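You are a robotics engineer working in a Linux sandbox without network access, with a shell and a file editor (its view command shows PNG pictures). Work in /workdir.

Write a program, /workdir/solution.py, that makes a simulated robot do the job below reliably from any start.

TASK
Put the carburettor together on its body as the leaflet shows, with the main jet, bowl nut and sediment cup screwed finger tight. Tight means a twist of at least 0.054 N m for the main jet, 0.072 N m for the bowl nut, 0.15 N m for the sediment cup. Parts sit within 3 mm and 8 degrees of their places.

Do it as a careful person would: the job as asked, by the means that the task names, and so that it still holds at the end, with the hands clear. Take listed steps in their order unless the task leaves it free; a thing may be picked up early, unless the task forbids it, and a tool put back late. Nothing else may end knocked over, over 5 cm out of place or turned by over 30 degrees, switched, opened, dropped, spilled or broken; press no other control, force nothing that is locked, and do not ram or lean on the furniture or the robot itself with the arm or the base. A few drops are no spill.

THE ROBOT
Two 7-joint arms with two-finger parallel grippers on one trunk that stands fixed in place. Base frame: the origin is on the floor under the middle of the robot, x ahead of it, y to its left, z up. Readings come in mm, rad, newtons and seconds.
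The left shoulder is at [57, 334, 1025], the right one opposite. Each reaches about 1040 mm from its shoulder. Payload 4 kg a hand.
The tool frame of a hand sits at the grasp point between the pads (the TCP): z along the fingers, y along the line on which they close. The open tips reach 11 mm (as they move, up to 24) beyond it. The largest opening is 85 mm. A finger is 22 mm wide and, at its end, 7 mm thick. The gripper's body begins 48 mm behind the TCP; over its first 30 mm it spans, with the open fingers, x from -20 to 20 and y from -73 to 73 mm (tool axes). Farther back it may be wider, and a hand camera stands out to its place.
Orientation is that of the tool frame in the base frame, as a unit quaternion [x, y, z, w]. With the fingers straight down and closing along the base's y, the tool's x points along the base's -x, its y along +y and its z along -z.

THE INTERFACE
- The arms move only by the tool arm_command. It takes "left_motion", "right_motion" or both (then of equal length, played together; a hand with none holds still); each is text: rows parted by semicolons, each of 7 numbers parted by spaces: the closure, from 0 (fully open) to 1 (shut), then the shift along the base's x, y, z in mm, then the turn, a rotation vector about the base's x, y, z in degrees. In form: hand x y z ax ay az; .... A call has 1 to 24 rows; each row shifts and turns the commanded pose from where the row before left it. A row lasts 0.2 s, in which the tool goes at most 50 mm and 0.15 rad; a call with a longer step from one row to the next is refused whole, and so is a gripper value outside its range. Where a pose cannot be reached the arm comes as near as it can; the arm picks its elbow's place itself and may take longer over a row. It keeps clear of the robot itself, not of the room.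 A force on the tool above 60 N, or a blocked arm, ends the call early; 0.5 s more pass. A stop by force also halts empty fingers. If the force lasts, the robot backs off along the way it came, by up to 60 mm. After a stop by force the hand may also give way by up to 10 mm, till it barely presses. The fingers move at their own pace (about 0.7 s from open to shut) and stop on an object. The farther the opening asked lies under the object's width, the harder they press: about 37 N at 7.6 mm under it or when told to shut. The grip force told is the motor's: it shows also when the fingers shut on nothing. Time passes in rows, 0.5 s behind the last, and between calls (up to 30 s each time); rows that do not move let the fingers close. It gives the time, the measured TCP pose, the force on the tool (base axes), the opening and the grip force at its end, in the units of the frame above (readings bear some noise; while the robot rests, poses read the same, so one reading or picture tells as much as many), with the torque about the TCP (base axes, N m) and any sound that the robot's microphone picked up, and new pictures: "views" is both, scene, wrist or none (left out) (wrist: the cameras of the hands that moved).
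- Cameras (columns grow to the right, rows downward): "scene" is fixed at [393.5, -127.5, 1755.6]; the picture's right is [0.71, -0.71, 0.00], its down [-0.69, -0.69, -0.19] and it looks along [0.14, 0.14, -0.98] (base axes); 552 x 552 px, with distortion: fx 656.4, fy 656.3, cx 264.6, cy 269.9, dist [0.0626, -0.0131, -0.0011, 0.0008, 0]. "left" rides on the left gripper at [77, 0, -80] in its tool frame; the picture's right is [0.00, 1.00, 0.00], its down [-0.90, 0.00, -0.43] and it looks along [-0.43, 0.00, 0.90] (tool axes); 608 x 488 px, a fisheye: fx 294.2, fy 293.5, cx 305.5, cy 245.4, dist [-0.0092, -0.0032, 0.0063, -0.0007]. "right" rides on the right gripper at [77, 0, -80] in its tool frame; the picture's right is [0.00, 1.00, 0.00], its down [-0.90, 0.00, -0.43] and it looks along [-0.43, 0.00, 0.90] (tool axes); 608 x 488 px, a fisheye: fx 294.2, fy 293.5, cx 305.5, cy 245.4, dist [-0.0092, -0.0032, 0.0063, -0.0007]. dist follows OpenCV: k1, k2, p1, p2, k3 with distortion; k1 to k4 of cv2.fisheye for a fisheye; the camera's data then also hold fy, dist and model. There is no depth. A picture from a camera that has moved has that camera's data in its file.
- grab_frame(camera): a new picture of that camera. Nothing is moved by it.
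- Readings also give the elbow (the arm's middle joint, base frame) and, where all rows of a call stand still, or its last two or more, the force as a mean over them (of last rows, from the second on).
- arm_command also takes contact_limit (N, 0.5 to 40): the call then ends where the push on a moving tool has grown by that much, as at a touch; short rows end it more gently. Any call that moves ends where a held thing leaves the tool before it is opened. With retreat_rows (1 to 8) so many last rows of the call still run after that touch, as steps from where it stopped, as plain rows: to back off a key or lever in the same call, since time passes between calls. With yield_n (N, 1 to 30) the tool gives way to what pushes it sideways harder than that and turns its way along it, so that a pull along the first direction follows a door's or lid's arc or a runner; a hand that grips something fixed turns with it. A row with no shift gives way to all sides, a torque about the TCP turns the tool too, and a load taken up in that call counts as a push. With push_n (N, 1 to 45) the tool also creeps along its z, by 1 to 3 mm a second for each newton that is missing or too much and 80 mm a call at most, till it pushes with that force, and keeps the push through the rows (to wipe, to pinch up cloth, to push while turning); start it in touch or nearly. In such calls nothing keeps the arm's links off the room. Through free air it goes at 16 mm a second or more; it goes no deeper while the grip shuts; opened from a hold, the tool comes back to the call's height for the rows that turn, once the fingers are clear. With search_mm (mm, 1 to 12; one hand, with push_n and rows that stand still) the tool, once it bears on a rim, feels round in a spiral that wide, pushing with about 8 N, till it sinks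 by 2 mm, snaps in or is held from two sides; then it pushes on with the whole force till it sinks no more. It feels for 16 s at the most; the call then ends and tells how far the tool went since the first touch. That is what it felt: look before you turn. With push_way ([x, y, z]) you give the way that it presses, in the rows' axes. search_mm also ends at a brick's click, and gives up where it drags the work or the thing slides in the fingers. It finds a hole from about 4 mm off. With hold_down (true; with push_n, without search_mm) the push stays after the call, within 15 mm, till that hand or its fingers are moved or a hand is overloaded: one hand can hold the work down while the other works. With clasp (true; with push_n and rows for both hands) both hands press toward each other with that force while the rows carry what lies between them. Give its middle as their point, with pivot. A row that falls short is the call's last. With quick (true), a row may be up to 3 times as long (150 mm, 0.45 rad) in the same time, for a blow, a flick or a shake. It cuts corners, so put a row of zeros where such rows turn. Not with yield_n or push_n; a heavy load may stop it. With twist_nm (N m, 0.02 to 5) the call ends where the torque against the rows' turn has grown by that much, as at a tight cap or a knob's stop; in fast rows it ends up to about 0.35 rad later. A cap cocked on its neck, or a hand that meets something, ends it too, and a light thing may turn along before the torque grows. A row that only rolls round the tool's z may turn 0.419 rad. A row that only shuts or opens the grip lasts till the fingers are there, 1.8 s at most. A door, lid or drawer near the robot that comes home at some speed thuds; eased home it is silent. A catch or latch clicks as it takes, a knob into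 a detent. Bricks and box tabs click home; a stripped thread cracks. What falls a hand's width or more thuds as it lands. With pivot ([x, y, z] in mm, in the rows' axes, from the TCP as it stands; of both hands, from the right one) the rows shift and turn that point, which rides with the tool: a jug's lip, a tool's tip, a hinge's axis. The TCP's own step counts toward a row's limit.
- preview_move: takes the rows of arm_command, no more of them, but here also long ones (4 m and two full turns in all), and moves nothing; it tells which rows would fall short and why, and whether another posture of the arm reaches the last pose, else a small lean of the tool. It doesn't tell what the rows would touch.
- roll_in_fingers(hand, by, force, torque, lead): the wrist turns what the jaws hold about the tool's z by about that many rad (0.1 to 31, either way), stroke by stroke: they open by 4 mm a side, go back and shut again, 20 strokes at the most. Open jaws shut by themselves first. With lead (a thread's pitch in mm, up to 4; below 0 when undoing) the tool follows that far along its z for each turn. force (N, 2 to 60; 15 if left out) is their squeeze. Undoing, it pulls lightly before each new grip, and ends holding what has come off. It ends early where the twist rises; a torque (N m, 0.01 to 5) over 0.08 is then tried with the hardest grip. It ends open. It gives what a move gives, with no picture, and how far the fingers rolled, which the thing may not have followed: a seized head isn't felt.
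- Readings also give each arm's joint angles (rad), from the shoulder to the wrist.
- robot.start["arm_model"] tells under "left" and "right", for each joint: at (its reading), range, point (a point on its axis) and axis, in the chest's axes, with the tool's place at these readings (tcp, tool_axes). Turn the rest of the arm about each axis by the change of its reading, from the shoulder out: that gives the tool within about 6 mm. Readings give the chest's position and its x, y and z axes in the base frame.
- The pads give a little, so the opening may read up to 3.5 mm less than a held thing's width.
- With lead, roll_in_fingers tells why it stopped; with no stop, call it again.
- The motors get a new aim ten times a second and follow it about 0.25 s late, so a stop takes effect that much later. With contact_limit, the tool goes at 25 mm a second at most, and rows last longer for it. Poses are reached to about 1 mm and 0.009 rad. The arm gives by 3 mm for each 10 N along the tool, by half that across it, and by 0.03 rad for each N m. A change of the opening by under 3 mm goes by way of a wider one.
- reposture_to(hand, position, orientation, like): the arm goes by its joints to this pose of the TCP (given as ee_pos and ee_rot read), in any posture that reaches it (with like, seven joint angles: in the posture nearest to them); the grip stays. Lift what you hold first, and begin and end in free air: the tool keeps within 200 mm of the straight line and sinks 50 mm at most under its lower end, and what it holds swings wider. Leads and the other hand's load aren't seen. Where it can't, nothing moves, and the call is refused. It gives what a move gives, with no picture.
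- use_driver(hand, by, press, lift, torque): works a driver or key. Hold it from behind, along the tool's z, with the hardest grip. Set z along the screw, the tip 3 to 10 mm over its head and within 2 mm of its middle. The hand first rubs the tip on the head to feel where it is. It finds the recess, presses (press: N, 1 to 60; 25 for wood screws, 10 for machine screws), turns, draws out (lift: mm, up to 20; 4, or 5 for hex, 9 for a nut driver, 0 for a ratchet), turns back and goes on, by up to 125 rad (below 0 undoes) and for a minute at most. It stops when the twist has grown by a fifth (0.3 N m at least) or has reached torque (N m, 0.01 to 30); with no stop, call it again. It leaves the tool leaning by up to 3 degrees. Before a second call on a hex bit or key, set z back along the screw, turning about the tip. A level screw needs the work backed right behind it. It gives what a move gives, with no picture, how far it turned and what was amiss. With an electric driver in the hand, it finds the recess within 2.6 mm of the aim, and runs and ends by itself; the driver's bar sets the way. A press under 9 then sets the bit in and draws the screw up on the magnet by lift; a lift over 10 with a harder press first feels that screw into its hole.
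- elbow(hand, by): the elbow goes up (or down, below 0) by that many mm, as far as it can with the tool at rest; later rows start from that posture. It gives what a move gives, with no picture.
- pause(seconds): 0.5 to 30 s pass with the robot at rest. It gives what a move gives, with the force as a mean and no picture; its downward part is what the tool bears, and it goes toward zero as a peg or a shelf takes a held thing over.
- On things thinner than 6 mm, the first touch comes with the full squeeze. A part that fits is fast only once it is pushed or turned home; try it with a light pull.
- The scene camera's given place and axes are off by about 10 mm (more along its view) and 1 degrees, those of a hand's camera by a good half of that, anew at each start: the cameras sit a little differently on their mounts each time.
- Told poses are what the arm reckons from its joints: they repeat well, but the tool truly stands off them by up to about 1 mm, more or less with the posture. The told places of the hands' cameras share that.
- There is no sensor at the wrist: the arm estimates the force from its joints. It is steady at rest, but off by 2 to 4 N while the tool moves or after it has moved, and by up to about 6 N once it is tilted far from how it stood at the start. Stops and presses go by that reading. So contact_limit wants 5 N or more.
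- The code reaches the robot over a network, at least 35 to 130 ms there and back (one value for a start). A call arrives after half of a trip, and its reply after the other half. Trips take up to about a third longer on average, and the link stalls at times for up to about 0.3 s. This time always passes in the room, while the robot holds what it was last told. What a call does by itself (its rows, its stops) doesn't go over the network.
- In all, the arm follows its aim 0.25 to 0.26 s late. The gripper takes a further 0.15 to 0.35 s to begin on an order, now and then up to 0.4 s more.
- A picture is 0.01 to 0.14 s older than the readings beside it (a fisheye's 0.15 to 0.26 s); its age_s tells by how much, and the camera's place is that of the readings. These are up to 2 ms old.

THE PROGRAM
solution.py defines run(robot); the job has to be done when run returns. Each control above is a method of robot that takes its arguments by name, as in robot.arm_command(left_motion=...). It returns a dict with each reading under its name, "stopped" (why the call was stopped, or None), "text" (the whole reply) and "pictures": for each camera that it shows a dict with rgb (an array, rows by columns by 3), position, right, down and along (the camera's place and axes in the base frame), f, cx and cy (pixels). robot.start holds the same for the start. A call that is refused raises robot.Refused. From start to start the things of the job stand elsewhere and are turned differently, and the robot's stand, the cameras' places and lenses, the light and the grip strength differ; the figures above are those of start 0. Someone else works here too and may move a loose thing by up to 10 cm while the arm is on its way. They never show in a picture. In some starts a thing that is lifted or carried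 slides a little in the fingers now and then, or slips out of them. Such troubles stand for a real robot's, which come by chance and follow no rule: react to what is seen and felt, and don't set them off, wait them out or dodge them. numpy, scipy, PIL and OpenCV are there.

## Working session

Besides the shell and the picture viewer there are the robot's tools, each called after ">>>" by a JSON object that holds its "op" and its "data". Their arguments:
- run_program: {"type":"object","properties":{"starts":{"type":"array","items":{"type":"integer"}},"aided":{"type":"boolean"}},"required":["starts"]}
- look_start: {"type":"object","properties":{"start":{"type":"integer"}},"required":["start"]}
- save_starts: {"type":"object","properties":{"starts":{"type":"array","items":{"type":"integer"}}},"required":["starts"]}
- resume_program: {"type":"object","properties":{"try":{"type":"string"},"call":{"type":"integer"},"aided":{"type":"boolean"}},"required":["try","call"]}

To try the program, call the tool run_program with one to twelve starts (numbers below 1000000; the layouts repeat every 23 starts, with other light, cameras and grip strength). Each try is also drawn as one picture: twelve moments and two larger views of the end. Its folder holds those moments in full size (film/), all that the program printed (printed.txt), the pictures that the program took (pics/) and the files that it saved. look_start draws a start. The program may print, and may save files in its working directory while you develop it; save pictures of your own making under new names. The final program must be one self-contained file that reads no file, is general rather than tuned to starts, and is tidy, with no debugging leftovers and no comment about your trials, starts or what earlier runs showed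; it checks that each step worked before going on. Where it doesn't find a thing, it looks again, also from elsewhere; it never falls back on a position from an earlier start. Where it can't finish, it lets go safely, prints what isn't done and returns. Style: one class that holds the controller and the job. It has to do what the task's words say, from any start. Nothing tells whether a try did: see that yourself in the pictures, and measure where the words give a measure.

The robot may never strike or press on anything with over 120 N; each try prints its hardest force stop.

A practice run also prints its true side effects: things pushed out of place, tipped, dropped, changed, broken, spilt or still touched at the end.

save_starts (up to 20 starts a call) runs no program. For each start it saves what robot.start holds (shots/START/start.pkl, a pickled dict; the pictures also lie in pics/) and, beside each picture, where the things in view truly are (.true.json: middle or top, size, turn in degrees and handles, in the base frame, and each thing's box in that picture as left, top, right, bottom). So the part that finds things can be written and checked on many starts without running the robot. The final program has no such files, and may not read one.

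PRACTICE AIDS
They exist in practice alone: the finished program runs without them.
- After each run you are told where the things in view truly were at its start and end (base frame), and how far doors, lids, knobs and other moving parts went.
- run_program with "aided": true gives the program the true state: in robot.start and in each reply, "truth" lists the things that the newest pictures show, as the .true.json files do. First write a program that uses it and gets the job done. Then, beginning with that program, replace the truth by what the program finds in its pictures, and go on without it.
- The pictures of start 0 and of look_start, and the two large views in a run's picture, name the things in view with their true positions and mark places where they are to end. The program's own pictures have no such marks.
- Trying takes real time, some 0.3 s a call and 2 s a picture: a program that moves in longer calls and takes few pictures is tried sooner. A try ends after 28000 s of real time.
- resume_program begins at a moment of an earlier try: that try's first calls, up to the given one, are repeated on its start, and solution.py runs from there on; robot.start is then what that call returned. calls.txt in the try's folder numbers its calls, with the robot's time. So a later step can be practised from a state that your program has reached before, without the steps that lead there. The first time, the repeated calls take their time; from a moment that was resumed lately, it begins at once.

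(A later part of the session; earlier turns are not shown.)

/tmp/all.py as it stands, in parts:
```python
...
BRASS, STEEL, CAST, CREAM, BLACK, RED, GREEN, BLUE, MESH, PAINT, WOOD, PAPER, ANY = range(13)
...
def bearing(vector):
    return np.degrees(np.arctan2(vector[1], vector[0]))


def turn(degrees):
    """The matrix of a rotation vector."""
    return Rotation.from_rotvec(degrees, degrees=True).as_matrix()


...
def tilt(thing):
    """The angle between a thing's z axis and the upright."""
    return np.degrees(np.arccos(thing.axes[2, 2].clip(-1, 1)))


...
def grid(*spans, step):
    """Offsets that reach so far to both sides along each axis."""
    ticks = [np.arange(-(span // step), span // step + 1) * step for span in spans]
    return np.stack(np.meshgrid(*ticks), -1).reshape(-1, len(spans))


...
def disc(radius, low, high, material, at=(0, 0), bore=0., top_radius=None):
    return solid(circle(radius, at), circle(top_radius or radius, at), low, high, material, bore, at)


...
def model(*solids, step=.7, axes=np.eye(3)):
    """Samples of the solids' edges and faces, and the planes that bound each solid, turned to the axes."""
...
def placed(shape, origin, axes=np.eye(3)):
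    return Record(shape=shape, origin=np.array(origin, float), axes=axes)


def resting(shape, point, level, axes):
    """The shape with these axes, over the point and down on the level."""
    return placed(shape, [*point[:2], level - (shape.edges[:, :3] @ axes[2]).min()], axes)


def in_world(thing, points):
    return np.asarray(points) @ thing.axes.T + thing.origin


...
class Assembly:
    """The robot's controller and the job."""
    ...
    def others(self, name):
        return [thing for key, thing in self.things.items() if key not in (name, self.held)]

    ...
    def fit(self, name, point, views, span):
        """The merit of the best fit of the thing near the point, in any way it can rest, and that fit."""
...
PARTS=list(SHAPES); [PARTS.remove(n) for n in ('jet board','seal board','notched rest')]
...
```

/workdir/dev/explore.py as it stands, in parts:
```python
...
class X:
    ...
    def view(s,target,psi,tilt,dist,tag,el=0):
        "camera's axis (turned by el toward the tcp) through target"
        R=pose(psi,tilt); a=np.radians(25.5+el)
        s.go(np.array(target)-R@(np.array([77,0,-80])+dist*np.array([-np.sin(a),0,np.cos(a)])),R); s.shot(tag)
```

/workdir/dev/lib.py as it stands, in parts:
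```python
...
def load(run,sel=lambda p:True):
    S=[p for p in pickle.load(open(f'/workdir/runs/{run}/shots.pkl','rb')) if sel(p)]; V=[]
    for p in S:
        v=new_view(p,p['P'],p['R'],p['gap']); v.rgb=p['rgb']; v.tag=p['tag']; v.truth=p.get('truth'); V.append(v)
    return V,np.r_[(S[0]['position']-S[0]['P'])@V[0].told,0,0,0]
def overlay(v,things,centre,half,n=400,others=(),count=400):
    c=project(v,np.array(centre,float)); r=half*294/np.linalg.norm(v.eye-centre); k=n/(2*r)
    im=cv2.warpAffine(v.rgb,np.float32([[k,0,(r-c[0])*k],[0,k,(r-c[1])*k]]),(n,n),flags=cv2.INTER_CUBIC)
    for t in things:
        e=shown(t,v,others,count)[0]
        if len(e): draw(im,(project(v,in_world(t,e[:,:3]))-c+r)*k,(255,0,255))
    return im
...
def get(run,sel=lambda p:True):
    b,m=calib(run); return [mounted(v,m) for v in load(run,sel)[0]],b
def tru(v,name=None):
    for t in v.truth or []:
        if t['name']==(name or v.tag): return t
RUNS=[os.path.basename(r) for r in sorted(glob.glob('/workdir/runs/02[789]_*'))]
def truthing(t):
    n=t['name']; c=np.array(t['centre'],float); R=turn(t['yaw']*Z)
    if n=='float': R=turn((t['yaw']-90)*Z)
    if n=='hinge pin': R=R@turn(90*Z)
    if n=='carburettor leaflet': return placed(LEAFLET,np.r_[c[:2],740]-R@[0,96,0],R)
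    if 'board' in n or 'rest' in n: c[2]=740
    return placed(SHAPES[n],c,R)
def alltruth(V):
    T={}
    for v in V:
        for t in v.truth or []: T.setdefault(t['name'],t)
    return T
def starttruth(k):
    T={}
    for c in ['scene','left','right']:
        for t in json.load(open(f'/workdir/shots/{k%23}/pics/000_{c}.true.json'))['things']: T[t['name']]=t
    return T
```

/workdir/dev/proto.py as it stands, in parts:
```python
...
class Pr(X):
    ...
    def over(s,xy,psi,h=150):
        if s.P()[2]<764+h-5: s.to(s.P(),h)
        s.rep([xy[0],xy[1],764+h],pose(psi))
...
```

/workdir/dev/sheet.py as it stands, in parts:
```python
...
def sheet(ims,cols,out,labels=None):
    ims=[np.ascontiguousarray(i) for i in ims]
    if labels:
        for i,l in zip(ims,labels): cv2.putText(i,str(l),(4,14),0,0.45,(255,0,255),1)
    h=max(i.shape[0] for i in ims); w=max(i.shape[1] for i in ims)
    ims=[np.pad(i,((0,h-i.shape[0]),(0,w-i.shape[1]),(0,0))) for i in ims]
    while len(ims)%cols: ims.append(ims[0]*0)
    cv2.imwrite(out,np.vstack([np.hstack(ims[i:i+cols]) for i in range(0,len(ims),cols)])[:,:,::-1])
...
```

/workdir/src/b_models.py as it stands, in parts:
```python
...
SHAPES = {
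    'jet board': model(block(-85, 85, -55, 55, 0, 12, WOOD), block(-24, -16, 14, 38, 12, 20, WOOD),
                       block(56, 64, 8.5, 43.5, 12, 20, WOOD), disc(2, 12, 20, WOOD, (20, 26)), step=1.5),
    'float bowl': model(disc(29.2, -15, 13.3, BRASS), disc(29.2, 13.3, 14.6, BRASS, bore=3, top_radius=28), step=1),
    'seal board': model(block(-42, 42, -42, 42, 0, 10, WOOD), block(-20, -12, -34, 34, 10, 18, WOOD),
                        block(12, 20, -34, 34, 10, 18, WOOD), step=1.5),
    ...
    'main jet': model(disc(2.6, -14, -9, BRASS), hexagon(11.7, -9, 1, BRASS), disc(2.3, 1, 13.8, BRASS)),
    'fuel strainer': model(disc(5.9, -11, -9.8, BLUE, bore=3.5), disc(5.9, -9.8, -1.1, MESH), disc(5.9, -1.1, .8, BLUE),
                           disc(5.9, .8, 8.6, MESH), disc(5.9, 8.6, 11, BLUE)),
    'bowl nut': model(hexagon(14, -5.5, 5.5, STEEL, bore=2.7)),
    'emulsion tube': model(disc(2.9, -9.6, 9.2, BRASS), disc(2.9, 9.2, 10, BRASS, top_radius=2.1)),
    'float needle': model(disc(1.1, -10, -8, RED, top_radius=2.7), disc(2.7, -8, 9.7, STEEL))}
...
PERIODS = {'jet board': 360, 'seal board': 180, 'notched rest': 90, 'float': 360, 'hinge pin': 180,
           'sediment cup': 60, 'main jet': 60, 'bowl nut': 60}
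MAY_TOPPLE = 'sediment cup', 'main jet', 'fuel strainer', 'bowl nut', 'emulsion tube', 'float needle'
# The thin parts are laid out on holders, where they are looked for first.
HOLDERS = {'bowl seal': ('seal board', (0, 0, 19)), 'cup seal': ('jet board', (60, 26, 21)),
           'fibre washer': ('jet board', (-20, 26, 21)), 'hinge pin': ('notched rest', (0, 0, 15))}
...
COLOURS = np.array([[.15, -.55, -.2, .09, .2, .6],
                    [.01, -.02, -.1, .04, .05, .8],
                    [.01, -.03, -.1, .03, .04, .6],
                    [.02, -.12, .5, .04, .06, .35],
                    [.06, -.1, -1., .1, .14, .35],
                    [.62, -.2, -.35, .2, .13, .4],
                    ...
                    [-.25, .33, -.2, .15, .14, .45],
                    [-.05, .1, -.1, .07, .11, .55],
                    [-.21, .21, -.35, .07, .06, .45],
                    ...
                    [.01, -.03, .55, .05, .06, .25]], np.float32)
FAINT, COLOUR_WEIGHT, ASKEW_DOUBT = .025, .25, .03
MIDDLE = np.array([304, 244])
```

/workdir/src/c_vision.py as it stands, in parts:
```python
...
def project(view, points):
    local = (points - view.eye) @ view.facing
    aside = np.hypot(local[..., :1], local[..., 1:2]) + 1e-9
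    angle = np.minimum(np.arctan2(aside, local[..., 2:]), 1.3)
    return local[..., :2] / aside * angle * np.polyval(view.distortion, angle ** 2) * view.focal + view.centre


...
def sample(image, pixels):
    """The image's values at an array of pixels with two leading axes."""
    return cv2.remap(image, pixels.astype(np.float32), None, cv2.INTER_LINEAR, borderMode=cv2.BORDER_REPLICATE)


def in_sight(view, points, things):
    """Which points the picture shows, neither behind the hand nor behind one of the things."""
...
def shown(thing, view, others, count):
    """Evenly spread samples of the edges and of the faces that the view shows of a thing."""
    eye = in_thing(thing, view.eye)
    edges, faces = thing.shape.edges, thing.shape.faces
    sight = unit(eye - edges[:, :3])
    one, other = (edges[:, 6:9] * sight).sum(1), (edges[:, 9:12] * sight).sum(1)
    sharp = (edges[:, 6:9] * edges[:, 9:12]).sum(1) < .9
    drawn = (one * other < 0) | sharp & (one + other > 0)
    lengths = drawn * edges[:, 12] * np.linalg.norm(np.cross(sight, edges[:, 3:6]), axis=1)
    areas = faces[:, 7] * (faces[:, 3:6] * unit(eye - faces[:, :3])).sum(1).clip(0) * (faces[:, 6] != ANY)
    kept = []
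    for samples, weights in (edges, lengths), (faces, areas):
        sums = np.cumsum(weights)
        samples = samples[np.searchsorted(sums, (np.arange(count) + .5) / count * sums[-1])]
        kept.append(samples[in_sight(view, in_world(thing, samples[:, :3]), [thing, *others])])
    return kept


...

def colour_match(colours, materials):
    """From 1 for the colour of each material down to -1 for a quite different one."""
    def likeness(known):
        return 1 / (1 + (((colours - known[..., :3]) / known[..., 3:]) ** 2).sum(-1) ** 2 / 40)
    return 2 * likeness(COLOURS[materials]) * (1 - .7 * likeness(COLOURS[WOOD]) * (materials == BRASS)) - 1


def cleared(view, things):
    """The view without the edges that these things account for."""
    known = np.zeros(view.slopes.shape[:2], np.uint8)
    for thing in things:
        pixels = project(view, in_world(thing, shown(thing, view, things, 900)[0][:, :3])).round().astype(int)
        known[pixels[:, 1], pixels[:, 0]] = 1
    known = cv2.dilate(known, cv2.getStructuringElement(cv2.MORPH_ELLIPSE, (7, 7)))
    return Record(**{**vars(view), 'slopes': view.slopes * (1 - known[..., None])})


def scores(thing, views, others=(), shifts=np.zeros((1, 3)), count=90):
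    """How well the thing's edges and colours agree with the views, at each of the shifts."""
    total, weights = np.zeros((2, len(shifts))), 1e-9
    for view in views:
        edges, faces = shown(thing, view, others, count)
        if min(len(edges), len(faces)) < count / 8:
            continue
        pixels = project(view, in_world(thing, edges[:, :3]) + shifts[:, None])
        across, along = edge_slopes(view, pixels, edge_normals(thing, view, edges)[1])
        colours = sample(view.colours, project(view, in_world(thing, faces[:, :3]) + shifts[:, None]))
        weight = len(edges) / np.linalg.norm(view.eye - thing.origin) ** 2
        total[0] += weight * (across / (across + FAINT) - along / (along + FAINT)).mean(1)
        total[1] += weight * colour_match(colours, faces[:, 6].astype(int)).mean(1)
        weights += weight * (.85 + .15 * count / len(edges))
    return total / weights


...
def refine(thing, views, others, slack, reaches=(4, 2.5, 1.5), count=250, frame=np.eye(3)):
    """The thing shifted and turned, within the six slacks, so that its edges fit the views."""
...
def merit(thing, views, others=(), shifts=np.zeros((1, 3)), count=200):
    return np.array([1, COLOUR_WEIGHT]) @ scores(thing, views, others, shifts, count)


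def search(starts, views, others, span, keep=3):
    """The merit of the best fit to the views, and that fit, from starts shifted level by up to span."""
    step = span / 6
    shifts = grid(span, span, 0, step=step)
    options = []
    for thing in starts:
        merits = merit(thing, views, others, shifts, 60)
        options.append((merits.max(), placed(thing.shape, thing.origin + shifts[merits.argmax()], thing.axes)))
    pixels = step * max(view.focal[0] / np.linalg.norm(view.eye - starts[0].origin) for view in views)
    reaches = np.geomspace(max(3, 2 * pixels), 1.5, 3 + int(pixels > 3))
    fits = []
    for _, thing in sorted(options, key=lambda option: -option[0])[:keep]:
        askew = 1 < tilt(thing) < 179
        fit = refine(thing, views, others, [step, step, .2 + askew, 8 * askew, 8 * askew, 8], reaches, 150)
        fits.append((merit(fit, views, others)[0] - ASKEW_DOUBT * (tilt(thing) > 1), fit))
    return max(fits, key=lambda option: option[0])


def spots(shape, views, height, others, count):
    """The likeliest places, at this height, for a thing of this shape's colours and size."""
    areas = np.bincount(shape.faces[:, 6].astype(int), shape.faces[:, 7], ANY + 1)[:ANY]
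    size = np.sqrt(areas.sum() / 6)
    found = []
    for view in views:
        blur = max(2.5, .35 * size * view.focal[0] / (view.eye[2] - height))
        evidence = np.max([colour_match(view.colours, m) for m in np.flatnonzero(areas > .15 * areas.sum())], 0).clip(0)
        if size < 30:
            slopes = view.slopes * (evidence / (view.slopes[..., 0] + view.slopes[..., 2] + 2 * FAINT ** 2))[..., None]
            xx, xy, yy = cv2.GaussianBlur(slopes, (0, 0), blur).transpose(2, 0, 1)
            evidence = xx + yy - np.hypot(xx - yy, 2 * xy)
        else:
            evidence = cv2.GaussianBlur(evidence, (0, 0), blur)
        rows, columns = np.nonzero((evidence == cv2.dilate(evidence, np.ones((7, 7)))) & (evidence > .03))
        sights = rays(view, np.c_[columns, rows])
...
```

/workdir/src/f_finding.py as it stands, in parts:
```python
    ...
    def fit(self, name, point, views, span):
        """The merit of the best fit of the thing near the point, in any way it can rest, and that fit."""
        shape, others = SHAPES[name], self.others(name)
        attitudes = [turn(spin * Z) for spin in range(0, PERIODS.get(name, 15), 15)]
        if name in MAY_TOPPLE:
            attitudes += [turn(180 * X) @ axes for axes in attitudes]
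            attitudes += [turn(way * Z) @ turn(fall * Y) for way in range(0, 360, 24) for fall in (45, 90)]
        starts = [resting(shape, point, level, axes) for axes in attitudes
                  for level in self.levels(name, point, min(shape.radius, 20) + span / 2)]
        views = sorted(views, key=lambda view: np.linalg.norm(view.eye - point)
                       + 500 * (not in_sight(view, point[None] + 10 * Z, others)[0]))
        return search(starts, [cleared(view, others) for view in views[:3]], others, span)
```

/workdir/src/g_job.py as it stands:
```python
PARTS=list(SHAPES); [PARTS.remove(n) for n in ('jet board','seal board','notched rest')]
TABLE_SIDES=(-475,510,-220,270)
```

View /workdir/v/a.png

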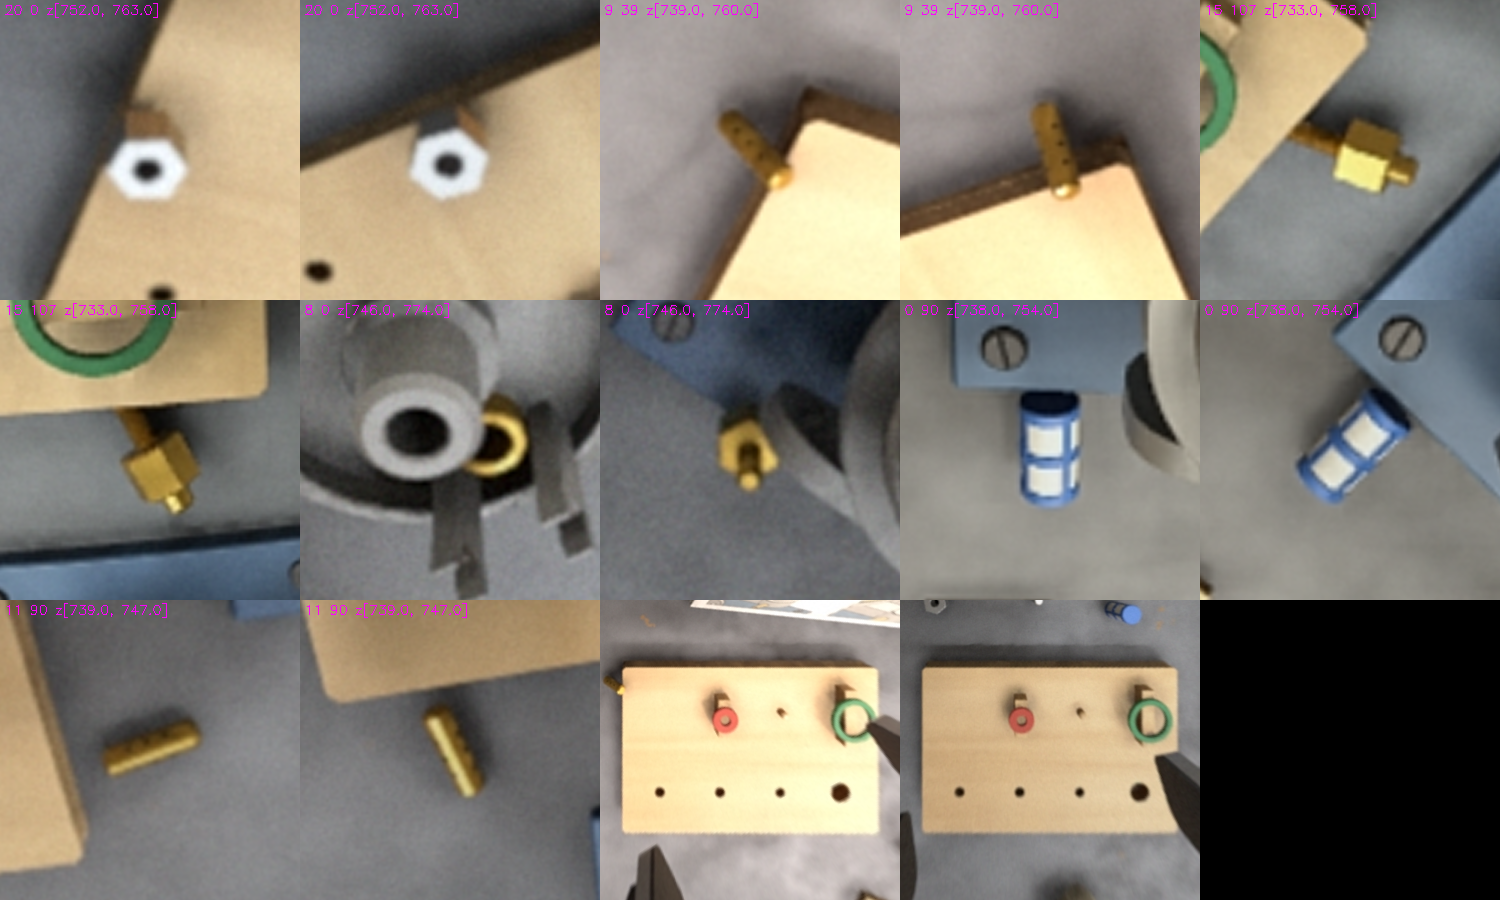

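```bash
cd /workdir; python3 - <<'E'
p='src/b_models.py'; s=open(p).read()
s=s.replace("disc(2, 12, 20, WOOD, (20, 26)), step=1.5)","disc(2, 12, 20, WOOD, (20, 26)),\n                       *[disc(radius, 11.9, 12.1, BLACK, (x, -28))\n                         for x, radius in ((-60, 3.5), (-20, 3.3), (20, 3), (60, 6.2))], step=1.5)")
open(p,'w').write(s)
p='src/c_vision.py'; s=open(p).read()
a=s.index('def colour_match'); b=s.index('def cleared')
s=s[:a]+'''def likeness(colours, materials):
    """From 1 for the colour of each material down to 0 for a quite different one."""
    def like(known):
        return 1 / (1 + (((colours - known[..., :3]) / known[..., 3:]) ** 2).sum(-1) ** 2 / 40)
    return like(COLOURS[materials]) * (1 - .7 * like(COLOURS[WOOD]) * (materials == BRASS))


'''+s[b:]
s=s.replace("total[1] += weight * colour_match(colours, faces[:, 6].astype(int)).mean(1)","materials = faces[:, 6].astype(int)\n        total[1] += weight * ((likeness(colours, materials) - COMMONNESS[materials]) * COLOUR_WEIGHT[materials]).mean(1)")
s=s.replace("np.array([1, COLOUR_WEIGHT]) @ scores(thing, views, others, shifts, count)","scores(thing, views, others, shifts, count).sum(0)")
s=s.replace("np.max([colour_match(view.colours, m) for m in np.flatnonzero(areas > .15 * areas.sum())], 0).clip(0)","np.max([2 * likeness(view.colours, m) - 1 for m in np.flatnonzero(areas > .15 * areas.sum())], 0).clip(0)")
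open(p,'w').write(s)
p='src/b_models.py'; s=open(p).read()
s=s.replace("FAINT, COLOUR_WEIGHT, ASKEW_DOUBT = .025, .25, .03","""# How alike a colour must be to speak for a material, and how much it counts: grey tells little.
COMMONNESS = np.array([.5, .9, .9, .5, .5, .5, .5, .5, .6, .5, .5, .5])
COLOUR_WEIGHT = np.array([.4, .15, .2, .4, .4, .4, .4, .4, .4, .4, .4, .4])
FAINT, ASKEW_DOUBT = .025, .02""")
open(p,'w').write(s)
E
cd dev; cat > t3.py <<'E'
from lib import *
rng=np.random.default_rng(0); R={}
for run in RUNS[int(sys.argv[1])::2]:
    A,b=get(run,lambda p:p['tag'] in SHAPES); T0={**starttruth(int(run.split('start')[1])),**alltruth(A)}
    s=Assembly.__new__(Assembly); s.held=None; s.table=b.origin[2]
    base={'body':b,'leaflet':refine(truthing(T0['carburettor leaflet']),A,[b],[5,5,.2,0,0,2],(8,4,2))}
    for n in 'jet board','seal board','notched rest': base[n]=refine(truthing(T0[n]),A,[b],[2,2,1,0,0,2])
    for n in PARTS:
        V=[v for v in A if v.tag==n]
        if not V or tru(V[-1]) is None: continue
        t=tru(V[-1]); c=np.array(t['centre'],float); s.things=dict(base); sh=SHAPES[n]
        if n in HOLDERS:
            h=base[HOLDERS[n][0]]; m,f=search([placed(sh,in_world(h,HOLDERS[n][1]),h.axes@turn(a*Z)) for a in (0,90)],V,s.others(n),6)
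        else: m,f=s.fit(n,c+rng.uniform(-4,4,3),V,12)
        d=np.linalg.norm((f.origin-c)[:2]); R.setdefault(n,{}).setdefault('T',[]).append('%.2f'%m+('' if d<2 and (abs(tilt(f)-t['tilt'])<8 or n=='hinge pin') else '(%s d%.0f t%.0f/%d)'%(run[9:],d,tilt(f),t['tilt'])))
        for o in {'bowl nut':['sediment cup','float needle'],'float needle':['bowl nut','emulsion tube','hinge pin'],'main jet':['emulsion tube'],'emulsion tube':['main jet','float needle'],'sediment cup':['bowl nut','float needle'],'hinge pin':['float needle','emulsion tube','bowl nut'],'fuel strainer':['float needle','bowl nut']}.get(n,[]):
            R.setdefault(o,{}).setdefault('on '+n,[]).append('%.2f'%s.fit(o,c,V,12)[0])
        s.things[n]=f
        if n in HOLDERS or n in MAY_TOPPLE:
            R[n].setdefault('empty',[]).append('%.2f'%s.fit(n,c+turn(rng.uniform(0,360)*Z)@X*(sh.radius*2+15),V,12)[0])
pickle.dump(R,open('/tmp/r%s.pkl'%sys.argv[1],'wb'))
E
export OMP_NUM_THREADS=1; (python3 t3.py 0 &  python3 t3.py 1; wait); python3 -c "
import pickle
A,B=[pickle.load(open('/tmp/r%d.pkl'%i,'rb')) for i in (0,1)]
for n in A:
    print(n)
    for k in A[n]: print('    %-18s'%k,' '.join(sorted(A[n][k]+B[n].get(k,[]))))
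"
```

```text
float bowl
    T                  0.31 0.43 0.44 0.48 0.48 0.53 0.53 0.54
float
    T                  0.45 0.49 0.52 0.53 0.55 0.56 0.56 0.57
bowl seal
    T                  0.64 0.65 0.66 0.66 0.66 0.68 0.69 0.69
    empty              -0.03 -0.06 -0.06 -0.06 -0.07 0.02 0.04 0.09
cup seal
    T                  0.58 0.58 0.59 0.60 0.60 0.61 0.62 0.62
    empty              -0.01 -0.07 -0.08 -0.09 0.00 0.00 0.00 0.00
fibre washer
    T                  0.54 0.54 0.55 0.56 0.56 0.56 0.57 0.57
    empty              0.00 0.00 0.00 0.00 0.00 0.00 0.00 0.00
hinge pin
    T                  0.18 0.18(20 d4 t0/15) 0.21 0.25 0.27 0.27 0.28 0.29
    empty              0.08 0.09 0.09 0.10 0.11 0.14 0.14 0.23
    on float needle    0.11 0.13 0.13 0.13 0.15 0.15 0.22 0.28
float needle
    on hinge pin       -0.02 -0.02 -0.04 0.02 0.04 0.06 0.07 0.08
    on sediment cup    0.11 0.13 0.13 0.13 0.14 0.16 0.16 0.17
    on fuel strainer   0.08 0.10 0.10 0.10 0.12 0.12 0.12 0.13
    on bowl nut        0.06 0.11 0.12 0.13 0.13 0.16 0.17 0.22
    on emulsion tube   0.11 0.12 0.17 0.19 0.19 0.20 0.21 0.21
    T                  0.18 0.20 0.26 0.28 0.30 0.30 0.32 0.32
    empty              0.05 0.06 0.07 0.08 0.09 0.11 0.15 0.16
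emulsion tube
    on hinge pin       0.07 0.08 0.10 0.11 0.11 0.12 0.14 0.16
    on main jet        0.11 0.15 0.16 0.16 0.18 0.18 0.20 0.22
    T                  0.23(9 d1 t51/39) 0.29 0.38(16 d0 t180/0) 0.38(20 d1 t180/0) 0.40(8 d2 t180/0) 0.41(1 d0 t180/0) 0.41(15 d0 t180/0) 0.42(0 d1 t180/0)
    empty              -0.00 -0.01 -0.05 -0.07 0.05 0.07 0.09 0.11
    on float needle    0.14 0.16 0.17 0.18 0.23 0.23 0.24 0.24
bowl nut
    on hinge pin       -0.00 -0.05 0.01 0.01 0.02 0.02 0.03 0.04
    on sediment cup    0.10 0.10 0.13 0.13 0.13 0.14 0.17 0.20
    on fuel strainer   0.05 0.06 0.07 0.08 0.08 0.08 0.09 0.10
    T                  0.22 0.28 0.29 0.31 0.33 0.34 0.34 0.34(8 d2 t0/0)
    empty              0.05 0.05 0.06 0.06 0.08 0.08 0.09 0.24
    on float needle    0.06 0.08 0.10 0.10 0.11 0.12 0.13 0.15
sediment cup
    T                  0.25 0.26 0.28 0.30 0.33 0.37 0.42 0.44
    empty              0.04 0.04 0.04 0.05 0.06 0.06 0.06 0.06
    on bowl nut        0.02 0.07 0.07 0.08 0.09 0.09 0.13 0.16
main jet
    T                  0.17(15 d7 t82/107) 0.23 0.31 0.32 0.32 0.32 0.32 0.34
    empty              -0.01 -0.04 -0.04 -0.04 -0.05 -0.06 0.01 0.09
    on emulsion tube   0.04 0.05 0.05 0.05 0.06 0.07 0.07 0.08
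fuel strainer
    T                  0.23(11 d7 t36/0) 0.24(0 d0 t100/90) 0.32 0.36 0.37 0.37(15 d7 t35/0) 0.38 0.38
    empty              -0.00 0.11 0.12 0.13 0.13 0.15 0.15 0.18
```

```bash
cd /workdir/dev; cat > t4.py <<'E'
from lib import *
ims=[];lab=[]
for run in RUNS:
    V,b=get(run,lambda p:p['tag']=='emulsion tube'); v=V[-1]; t=tru(v)
    ims.append(overlay(v,[],t['centre'],15,300)); lab.append('%s %s %s'%(run[9:],t['tilt'],t['yaw']))
V,b=get('028_start11',lambda p:p['tag']=='emulsion tube'); v=V[0]; t=tru(v); ims.append(overlay(v,[],t['centre'],15,300)); lab.append('')
for r in sorted(glob.glob('/workdir/runs/00[6-9]*/shots.pkl')):
    S=pickle.load(open(r,'rb')); print(r,[p['tag'] for p in S])
    for p in S[:4]:
        if p['tag'] in('up','at','shut') and p['gap']<7 and len(ims)<12: 
            ims.append(cv2.resize(p['rgb'][260:340,265:345],(300,300),interpolation=cv2.INTER_CUBIC)); lab.append(r[14:17]+p['tag'])
sheet(ims,4,'/workdir/v/a.png',lab)
E
python3 t4.py
```

```text
/workdir/runs/007_start18/shots.pkl ['at', 'shut', 'up', 'above', 'down', 'open', 'up']
/workdir/runs/008_start18/shots.pkl ['at', 'shut', 'up', 'above', 'down', 'rolled', 'rolled']
/workdir/runs/009_start18/shots.pkl ['rolled', 'rolled', 'rolled', 'rolled', 'rolled', 'rolled', 'rolled', 'rolled']
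```

View /workdir/v/a.png

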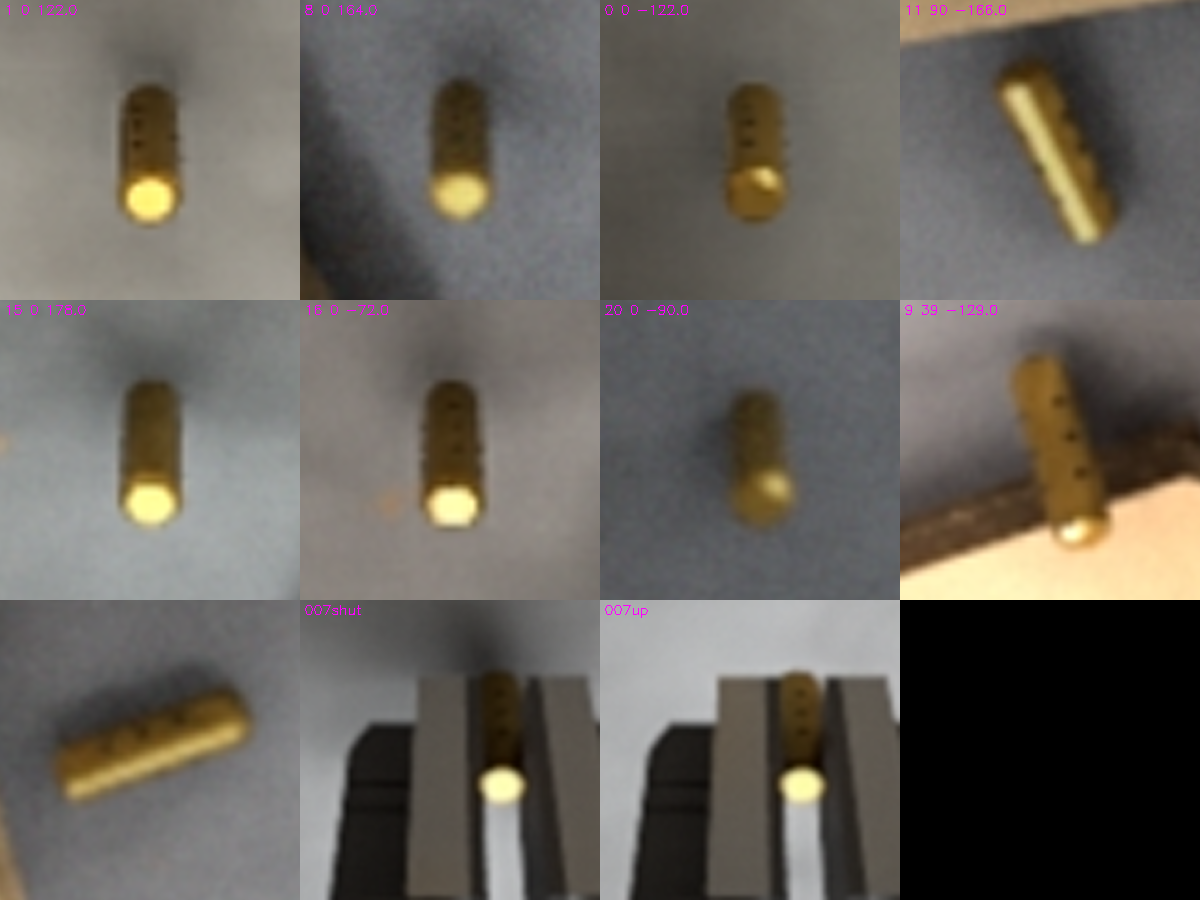

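```bash
cd /workdir; python3 - <<'E'
p='src/b_models.py'; s=open(p).read()
s=s.replace("""model(disc(5.9, -11, -9.8, BLUE, bore=3.5), disc(5.9, -9.8, -1.1, MESH), disc(5.9, -1.1, .8, BLUE),
                           disc(5.9, .8, 8.6, MESH), disc(5.9, 8.6, 11, BLUE)),""","""model(disc(5.9, -11, -9.8, BLUE, bore=4.8), disc(4.8, -11, -10.8, BLACK),
                           disc(5.9, -9.8, -1.1, MESH), disc(5.9, -1.1, .8, BLUE),
                           disc(5.9, .8, 8.6, MESH), disc(5.9, 8.6, 11, BLUE)),""")
s=s.replace("model(disc(2.9, -9.6, 9.2, BRASS), disc(2.9, 9.2, 10, BRASS, top_radius=2.1))","model(disc(2.9, -9.8, 9.2, BRASS), disc(2.9, 9.2, 10, BRASS, top_radius=2.3))")
s=s.replace("MAY_TOPPLE = 'sediment cup', 'main jet', 'fuel strainer', 'bowl nut', 'emulsion tube', 'float needle'",
"""# By how much the slender parts may have fallen over.
FALLS = {'sediment cup': (90, 180), 'main jet': (45, 80, 107), 'fuel strainer': (45, 90, 180), 'bowl nut': (45, 90),
         'emulsion tube': (40, 90), 'float needle': (40, 90)}""")
open(p,'w').write(s)
p='src/c_vision.py'; s=open(p).read()
a=s.index('def search'); b=s.index('def spots')
s=s[:a]+'''def search(starts, views, others, span, keep=3):
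    """The merit of the best fit to the views, and that fit, from starts shifted level by up to span."""
    scale = max(view.focal[0] / np.linalg.norm(view.eye - starts[0].origin) for view in views)
    step = np.clip(2.2 / scale, span / 10, span / 3)
    shifts = grid(span, span, 0, step=step)
    options = []
    for thing in starts:
        merits = merit(thing, views, others, shifts, 60)
        options.append((merits.max(), placed(thing.shape, thing.origin + shifts[merits.argmax()], thing.axes)))
    reaches = np.geomspace(max(4, 2 * step * scale), 1.5, 4)
    fits = []
    for _, thing in sorted(options, key=lambda option: -option[0])[:keep]:
        askew = 1 < tilt(thing) < 179
        fit = refine(thing, views, others, [step, step, .2 + askew, 8 * askew, 8 * askew, 8], reaches, 150)
        fits.append((merit(fit, views, others)[0] - ASKEW_DOUBT * (tilt(thing) > 1), fit))
    return best_of(fits)


def best_of(options):
    return max(options, key=lambda option: option[0])


'''+s[b:]
open(p,'w').write(s)
p='src/f_finding.py'; s=open(p).read()
a=s.index("        shape, others = SHAPES[name], self.others(name)")
s=s[:a]+'''        shape, others = SHAPES[name], self.others(name)
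        views = sorted(views, key=lambda view: np.linalg.norm(view.eye - point)
                       + 500 * (not in_sight(view, point[None] + 10 * Z, others)[0]))
        views = [cleared(view, others) for view in views[:3]]
        levels = self.levels(name, point, min(shape.radius, 20) + span / 2)
        fits = []
        for fall in 0, *FALLS.get(name, ()):
            period = 360 if fall % 180 else PERIODS.get(name, 20)
            starts = [resting(shape, point, level, turn(way * Z) @ turn(fall * Y))
                      for way in range(0, period, 20 if name in FALLS else 15) for level in levels]
            fits.append(search(starts, views, others, span))
            if fits[0][0] > SURE:
                break
        return best_of(fits)
'''
open(p,'w').write(s)
open('src/g_job.py','a').write('SURE=.33\n')
E
cd dev; sed -i 's/MAY_TOPPLE/FALLS/' t3.py; sed -i "s/'(%s d%.0f t%.0f\/%d)'%(run\[9:\],d,tilt(f),t\['tilt'\]))/'(%s d%.0f t%.0f\/%d)'%(run[9:],d,tilt(f),t['tilt']))+('[%s %.0f %.2f]'%(run[9:],bearing(f.axes[:,2])-t['yaw'],search([placed(sh,f.origin,f.axes@turn(180*X))],V,s.others(n),3)[0]) if t['tilt']>20 else '')/" t3.py
export OMP_NUM_THREADS=1; time (python3 t3.py 0 &  python3 t3.py 1; wait); python3 -c "
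import pickle
A,B=[pickle.load(open('/tmp/r%d.pkl'%i,'rb')) for i in (0,1)]
for n in list(A)[5:]:
    print(n)
    for k in A[n]: print('    %-18s'%k,' '.join(sorted(A[n][k]+B[n].get(k,[]))))
"
```

```text
hinge pin
    T                  0.16 0.18 0.18(20 d4 t0/15) 0.21 0.25 0.27 0.27 0.29
    empty              0.07 0.08 0.08 0.10 0.10 0.13 0.14 0.23
    on float needle    0.11 0.12 0.13 0.14 0.15 0.16 0.22 0.28
float needle
    on hinge pin       0.01 0.01 0.03 0.04 0.06 0.07 0.09 0.10
    on sediment cup    0.10 0.11 0.11 0.12 0.15 0.15 0.17 0.18
    on fuel strainer   0.08 0.10 0.11 0.12 0.12 0.12 0.13 0.13
    on bowl nut        0.10 0.12 0.13 0.13 0.15 0.16 0.17 0.30
    on emulsion tube   0.11 0.12 0.17 0.19 0.20 0.20 0.21 0.21
    T                  0.18 0.20 0.26(9 d4 t83/90)[9 92 0.23] 0.28 0.30 0.30 0.32 0.32
    empty              0.04 0.06 0.07 0.07 0.10 0.10 0.15 0.15
emulsion tube
    on hinge pin       0.06 0.10 0.14 0.14 0.14 0.15 0.16 0.18
    on main jet        0.13 0.14 0.15 0.15 0.18 0.18 0.20 0.22
    T                  0.22[9 53 0.31] 0.30[11 272 0.29] 0.33 0.34 0.37 0.37 0.37 0.38
    empty              -0.02 -0.05 -0.06 0.00 0.05 0.06 0.06 0.12
    on float needle    0.14 0.15 0.15 0.17 0.18 0.20 0.21 0.22
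bowl nut
    on hinge pin       -0.00 0.01 0.01 0.01 0.01 0.01 0.02 0.03
    on sediment cup    0.09 0.10 0.11 0.11 0.11 0.13 0.14 0.23
    on fuel strainer   0.06 0.07 0.07 0.07 0.08 0.09 0.10 0.14
    T                  0.22 0.28 0.29 0.31[16 78 0.31] 0.33 0.33 0.34 0.34(8 d2 t0/0)
    empty              0.06 0.07 0.07 0.07 0.08 0.08 0.09 0.23
    on float needle    0.07 0.08 0.10 0.10 0.11 0.11 0.12 0.13
sediment cup
    T                  0.25 0.26 0.28 0.30 0.34 0.37 0.42 0.44
    empty              0.04 0.05 0.05 0.06 0.06 0.07 0.07 0.07
    on bowl nut        0.05 0.07 0.07 0.08 0.09 0.09 0.12 0.15
main jet
    T                  0.23 0.28[15 259 0.05] 0.31 0.32 0.32 0.32 0.32 0.34
    empty              -0.00 -0.04 -0.04 -0.05 -0.05 0.02 0.04 0.11
    on emulsion tube   0.03 0.05 0.05 0.05 0.06 0.07 0.07 0.08
fuel strainer
    T                  0.19(0 d10 t93/90)[0 86 0.15] 0.21(11 d7 t37/0) 0.31 0.34 0.35 0.36 0.36 0.37
    empty              0.06 0.10 0.13 0.13 0.13 0.16 0.19 0.20
real	1m55.262s
user	3m41.614s
sys	0m0.788s
```

```bash
cd /workdir; python3 - <<'E'
p='src/f_finding.py'; s=open(p).read()
s=s.replace("""        fits = []
        for fall""","""        spacing = 10 if np.linalg.norm(views[0].eye - point) < 200 else 20
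        fits = []
        for fall""")
s=s.replace("range(0, period, 20 if name in FALLS else 15)","range(0, period, spacing)").replace("PERIODS.get(name, 20)","PERIODS.get(name, 1)")
s=s.replace("search(starts, views, others, span))","search(starts, views, others, span, 5))")
open(p,'w').write(s)
E
cd dev; cat > t3.py <<'E'
from lib import *
rng=np.random.default_rng(0); ims=[];lab=[]
for run,n in [('028_start9','float needle'),('028_start9','emulsion tube'),('028_start15','main jet'),('028_start0','fuel strainer'),('028_start11','emulsion tube'),('028_start16','bowl nut')]:
    A,b=get(run,lambda p:p['tag'] in SHAPES); T0={**starttruth(int(run.split('start')[1])),**alltruth(A)}
    s=Assembly.__new__(Assembly); s.held=None; s.table=b.origin[2]
    s.things={'body':b,'jet board':refine(truthing(T0['jet board']),A,[b],[2,2,1,0,0,2])}
    V=[v for v in A if v.tag==n]; t=tru(V[-1]); c=np.array(t['centre'],float)
    for i in range(3):
        t0=time.time(); m,f=s.fit(n,c+rng.uniform(-4,4,3),V,12); print(run,n,'%.2f'%m,f.origin-c,'%.0f %.0f'%(tilt(f),bearing(f.axes[:,2])-t['yaw']),'%.0fs'%(time.time()-t0))
    for v in V: ims.append(overlay(v,[f],c,20,300,s.others(n),80)); lab.append(n)
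sheet(ims,4,'/workdir/v/a.png',lab)
E
python3 t3.py
```

```text
028_start9 float needle 0.26 [ 0.35 -0.24 -1.59] 84 87 2s
028_start9 float needle 0.26 [ 0.35 -0.19 -1.54] 83 86 2s
028_start9 float needle 0.26 [ 4.11  1.68 -1.32] 82 92 3s
028_start9 emulsion tube 0.23 [ 0.9  -0.55  0.31] 35 52 3s
028_start9 emulsion tube 0.23 [ 0.85 -0.58  0.24] 34 52 3s
028_start9 emulsion tube 0.23 [ 0.87 -0.57  0.3 ] 36 49 3s
028_start15 main jet 0.28 [-0.07  0.01 -0.13] 106 260 6s
028_start15 main jet 0.28 [-0.02  0.12  0.05] 106 260 6s
028_start15 main jet 0.28 [-0.05  0.1  -0.01] 106 260 6s
028_start0 fuel strainer 0.21 [-0.01  0.25 -1.05] 85 -90 3s
028_start0 fuel strainer 0.21 [ 6.05 -0.08 -1.43] 93 191 2s
028_start0 fuel strainer 0.20 [ 4.18 -2.47 -0.81] 89 0 3s
028_start11 emulsion tube 0.29 [ 0.84 -0.55 -0.2 ] 91 90 2s
028_start11 emulsion tube 0.30 [ 1.3  -0.15  0.4 ] 93 272 2s
028_start11 emulsion tube 0.30 [ 0.78 -0.6  -0.45] 92 89 2s
028_start16 bowl nut 0.31 [-0.14  0.52 -0.79] 89 78 2s
028_start16 bowl nut 0.31 [-0.18  0.52 -0.84] 89 78 2s
028_start16 bowl nut 0.31 [-0.11  0.53 -0.71] 91 258 2s
```

View /workdir/v/a.png

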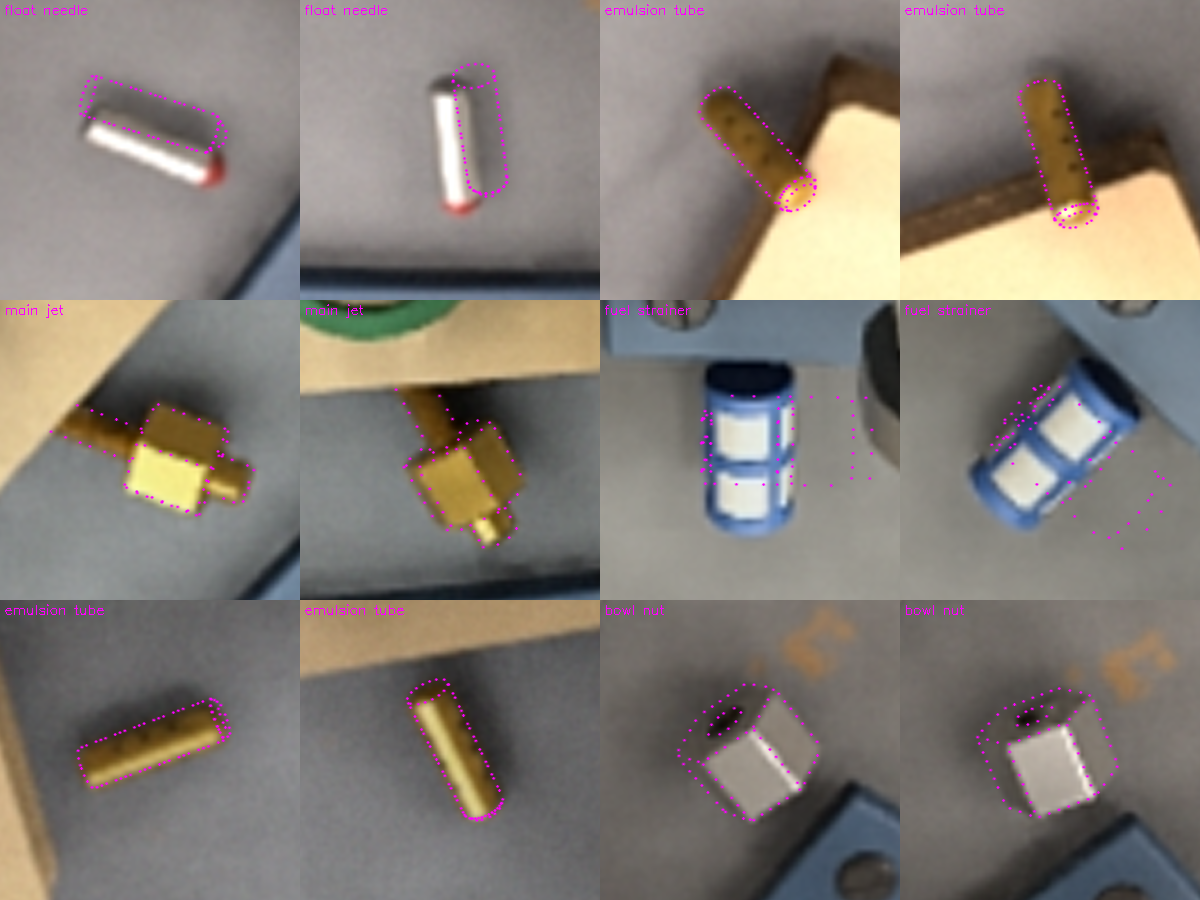

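```bash
cd /workdir; python3 - <<'E'
p='src/c_vision.py'; s=open(p).read()
a=s.index('def likeness'); b=s.index('def cleared')
s=s[:a]+'''def colour_match(colours, materials):
    """From 1 for the colour of each material down to -1 for another; the table's own grey tells nothing."""
    def like(known):
        return 1 / (1 + (((colours - known[..., :3]) / known[..., 3:]) ** 2).sum(-1) ** 2 / 40)
    not_wood = 1 - .7 * like(COLOURS[WOOD]) * (materials == BRASS)
    return like(COLOURS[materials]) * not_wood * (2 - like(TABLE_COLOUR)) - 1


'''+s[b:]
s=s.replace("materials = faces[:, 6].astype(int)\n        total[1] += weight * ((likeness(colours, materials) - COMMONNESS[materials]) * COLOUR_WEIGHT[materials]).mean(1)","total[1] += weight * COLOUR_WEIGHT * colour_match(colours, faces[:, 6].astype(int)).mean(1)")
s=s.replace("np.max([2 * likeness(view.colours, m) - 1 for m in np.flatnonzero(areas > .15 * areas.sum())], 0).clip(0)","np.max([colour_match(view.colours, m) for m in np.flatnonzero(areas > .1 * areas.sum())], 0)\n        evidence = (evidence + .7).clip(0, 1.2)")
s=s.replace("""    kept = []
    for samples""","""    materials = faces[:, 6].astype(int)
    areas /= np.sqrt(np.bincount(materials, areas) + .01 * areas.sum())[materials]
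    kept = []
    for samples""")
open(p,'w').write(s)
p='src/b_models.py'; s=open(p).read()
a=s.index('# How alike'); b=s.index('MIDDLE =')
s=s[:a]+"TABLE_COLOUR = np.array([0, 0, -.22, .04, .05, .17], np.float32)\nFAINT, COLOUR_WEIGHT, ASKEW_DOUBT = .025, .2, .02\n"+s[b:]
s=s.replace("[-.05, .1, -.1, .07, .11, .55]","[-.1, .14, -.05, .13, .17, .55]").replace("[.01, -.02, -.1, .04, .05, .8]","[.02, -.03, -.1, .06, .08, .8]").replace("[.06, -.1, -1., .1, .14, .35]","[.0, -.03, -1.1, .13, .18, .4]")
open(p,'w').write(s)
E
cd dev; python3 t3.py
```

```text
028_start9 float needle 0.34 [ 0.35 -0.24 -1.59] 84 87 2s
028_start9 float needle 0.34 [1.16 0.25 0.22] 93 92 2s
028_start9 float needle 0.33 [ 0.2  -0.34 -1.85] 84 87 2s
028_start9 emulsion tube 0.23 [ 0.9  -0.55  0.31] 35 52 3s
028_start9 emulsion tube 0.23 [ 0.85 -0.58  0.24] 34 52 3s
028_start9 emulsion tube 0.23 [ 0.87 -0.57  0.3 ] 36 49 3s
028_start15 main jet 0.28 [-0.07  0.01 -0.13] 106 260 6s
028_start15 main jet 0.28 [-0.02  0.12  0.05] 106 260 6s
028_start15 main jet 0.28 [-0.05  0.1  -0.01] 106 260 6s
028_start0 fuel strainer 0.27 [0.13 0.45 0.03] 93 90 3s
028_start0 fuel strainer 0.27 [-0.36 -0.11 -0.17] 79 -91 2s
028_start0 fuel strainer 0.28 [-0.35 -0.09 -0.15] 79 -91 3s
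028_start11 emulsion tube 0.29 [ 0.84 -0.55 -0.2 ] 91 90 2s
028_start11 emulsion tube 0.29 [ 1.3  -0.15  0.4 ] 93 272 2s
028_start11 emulsion tube 0.30 [ 0.78 -0.6  -0.45] 92 89 2s
028_start16 bowl nut 0.36 [-0.14  0.52 -0.79] 89 78 2s
028_start16 bowl nut 0.36 [-0.1   0.47 -0.64] 91 258 2s
028_start16 bowl nut 0.36 [-0.11  0.5  -0.7 ] 89 78 2s
```

```bash
cd /workdir; python3 - <<'E'
p='src/c_vision.py'; s=open(p).read()
s=s.replace("""        askew = 1 < tilt(thing) < 179
        fit = refine(thing, views, others, [step, step, .2 + askew, 8 * askew, 8 * askew, 8], reaches, 150)
        fits.append((merit(fit, views, others)[0] - ASKEW_DOUBT * (tilt(thing) > 1), fit))""","""        askew = round(tilt(thing)) % 90 > 0
        fit = refine(thing, views, others, [step, step, .1 + askew, 8 * askew, 8 * askew, 8], reaches, 150)
        fits.append((merit(fit, views, others)[0] - DOUBT * (int(tilt(thing) > 1) + askew), fit))""")
open(p,'w').write(s)
p='src/b_models.py'; s=open(p).read()
s=s.replace("ASKEW_DOUBT","DOUBT")
open(p,'w').write(s)
E
cd dev; cat > t4.py <<'E'
from lib import *
run='028_start0'; n='fuel strainer'
V,b=get(run,lambda p:p['tag']==n); t=tru(V[-1]); c=np.array(t['centre'],float); ims=[]
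for a in 90,-90:
    m,f=search([resting(SHAPES[n],c,b.origin[2],turn((t['yaw']+a)*Z)@turn(90*Y))],V,[b],3); print(a,m,scores(f,V,[b],count=200).T)
    for v in V:
        F=shown(f,v,[b],300)[1]; C=sample(v.colours,project(v,in_world(f,F[None,:,:3])))[0]
        print('   ',[(k,(F[:,6]==k).sum(),np.median(C[F[:,6]==k],0).round(2),colour_match(C[F[:,6]==k],int(k)).mean().round(2)) for k in np.unique(F[:,6]).tolist()])
        ims.append(overlay(v,[f],c,18,350,[b],150))
for run in RUNS[1:5]:
    V,b=get(run,lambda p:p['tag']==n); v=V[-1]; t=tru(v); m,f=search([resting(SHAPES[n],t['centre'],b.origin[2],np.eye(3))],[v],[b],3); ims.append(overlay(v,[f],f.origin,18,350,[b],150))
sheet(ims,4,'/workdir/v/a.png')
E
python3 t4.py | sed 's/np.float32//g; s/np.int64//g;s/np.float64//g;s/, dtype=float32//g;s/array//g'
```

```text
90 0.2184473243407274 [[0.16 0.08]]
    [(4.0, (2), ([-0.09,  0.15,  0.4 ]), (-0.71)), (7.0, (48), ([-0.21,  0.27, -0.43]), (0.04)), (8.0, (76), ([-0.13,  0.21,  0.32]), (0.7))]
    [(4.0, (9), ([-0.15,  0.21,  0.27]), (-0.66)), (7.0, (62), ([-0.17,  0.24, -0.41]), (0.25)), (8.0, (111), ([-0.14,  0.21,  0.16]), (0.64))]
-90 0.2617738832504255 [[0.23 0.05]]
    [(4.0, (45), ([-0.39,  0.56, -1.77]), (-0.73)), (7.0, (37), ([-0.23,  0.33,  0.1 ]), (0.47)), (8.0, (105), ([-0.17,  0.25,  0.23]), (0.36))]
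    [(4.0, (39), ([-0.3 ,  0.46, -1.62]), (-0.54)), (7.0, (56), ([-0.27,  0.38, -0.26]), (0.78)), (8.0, (128), ([-0.14,  0.21,  0.16]), (0.51))]
```

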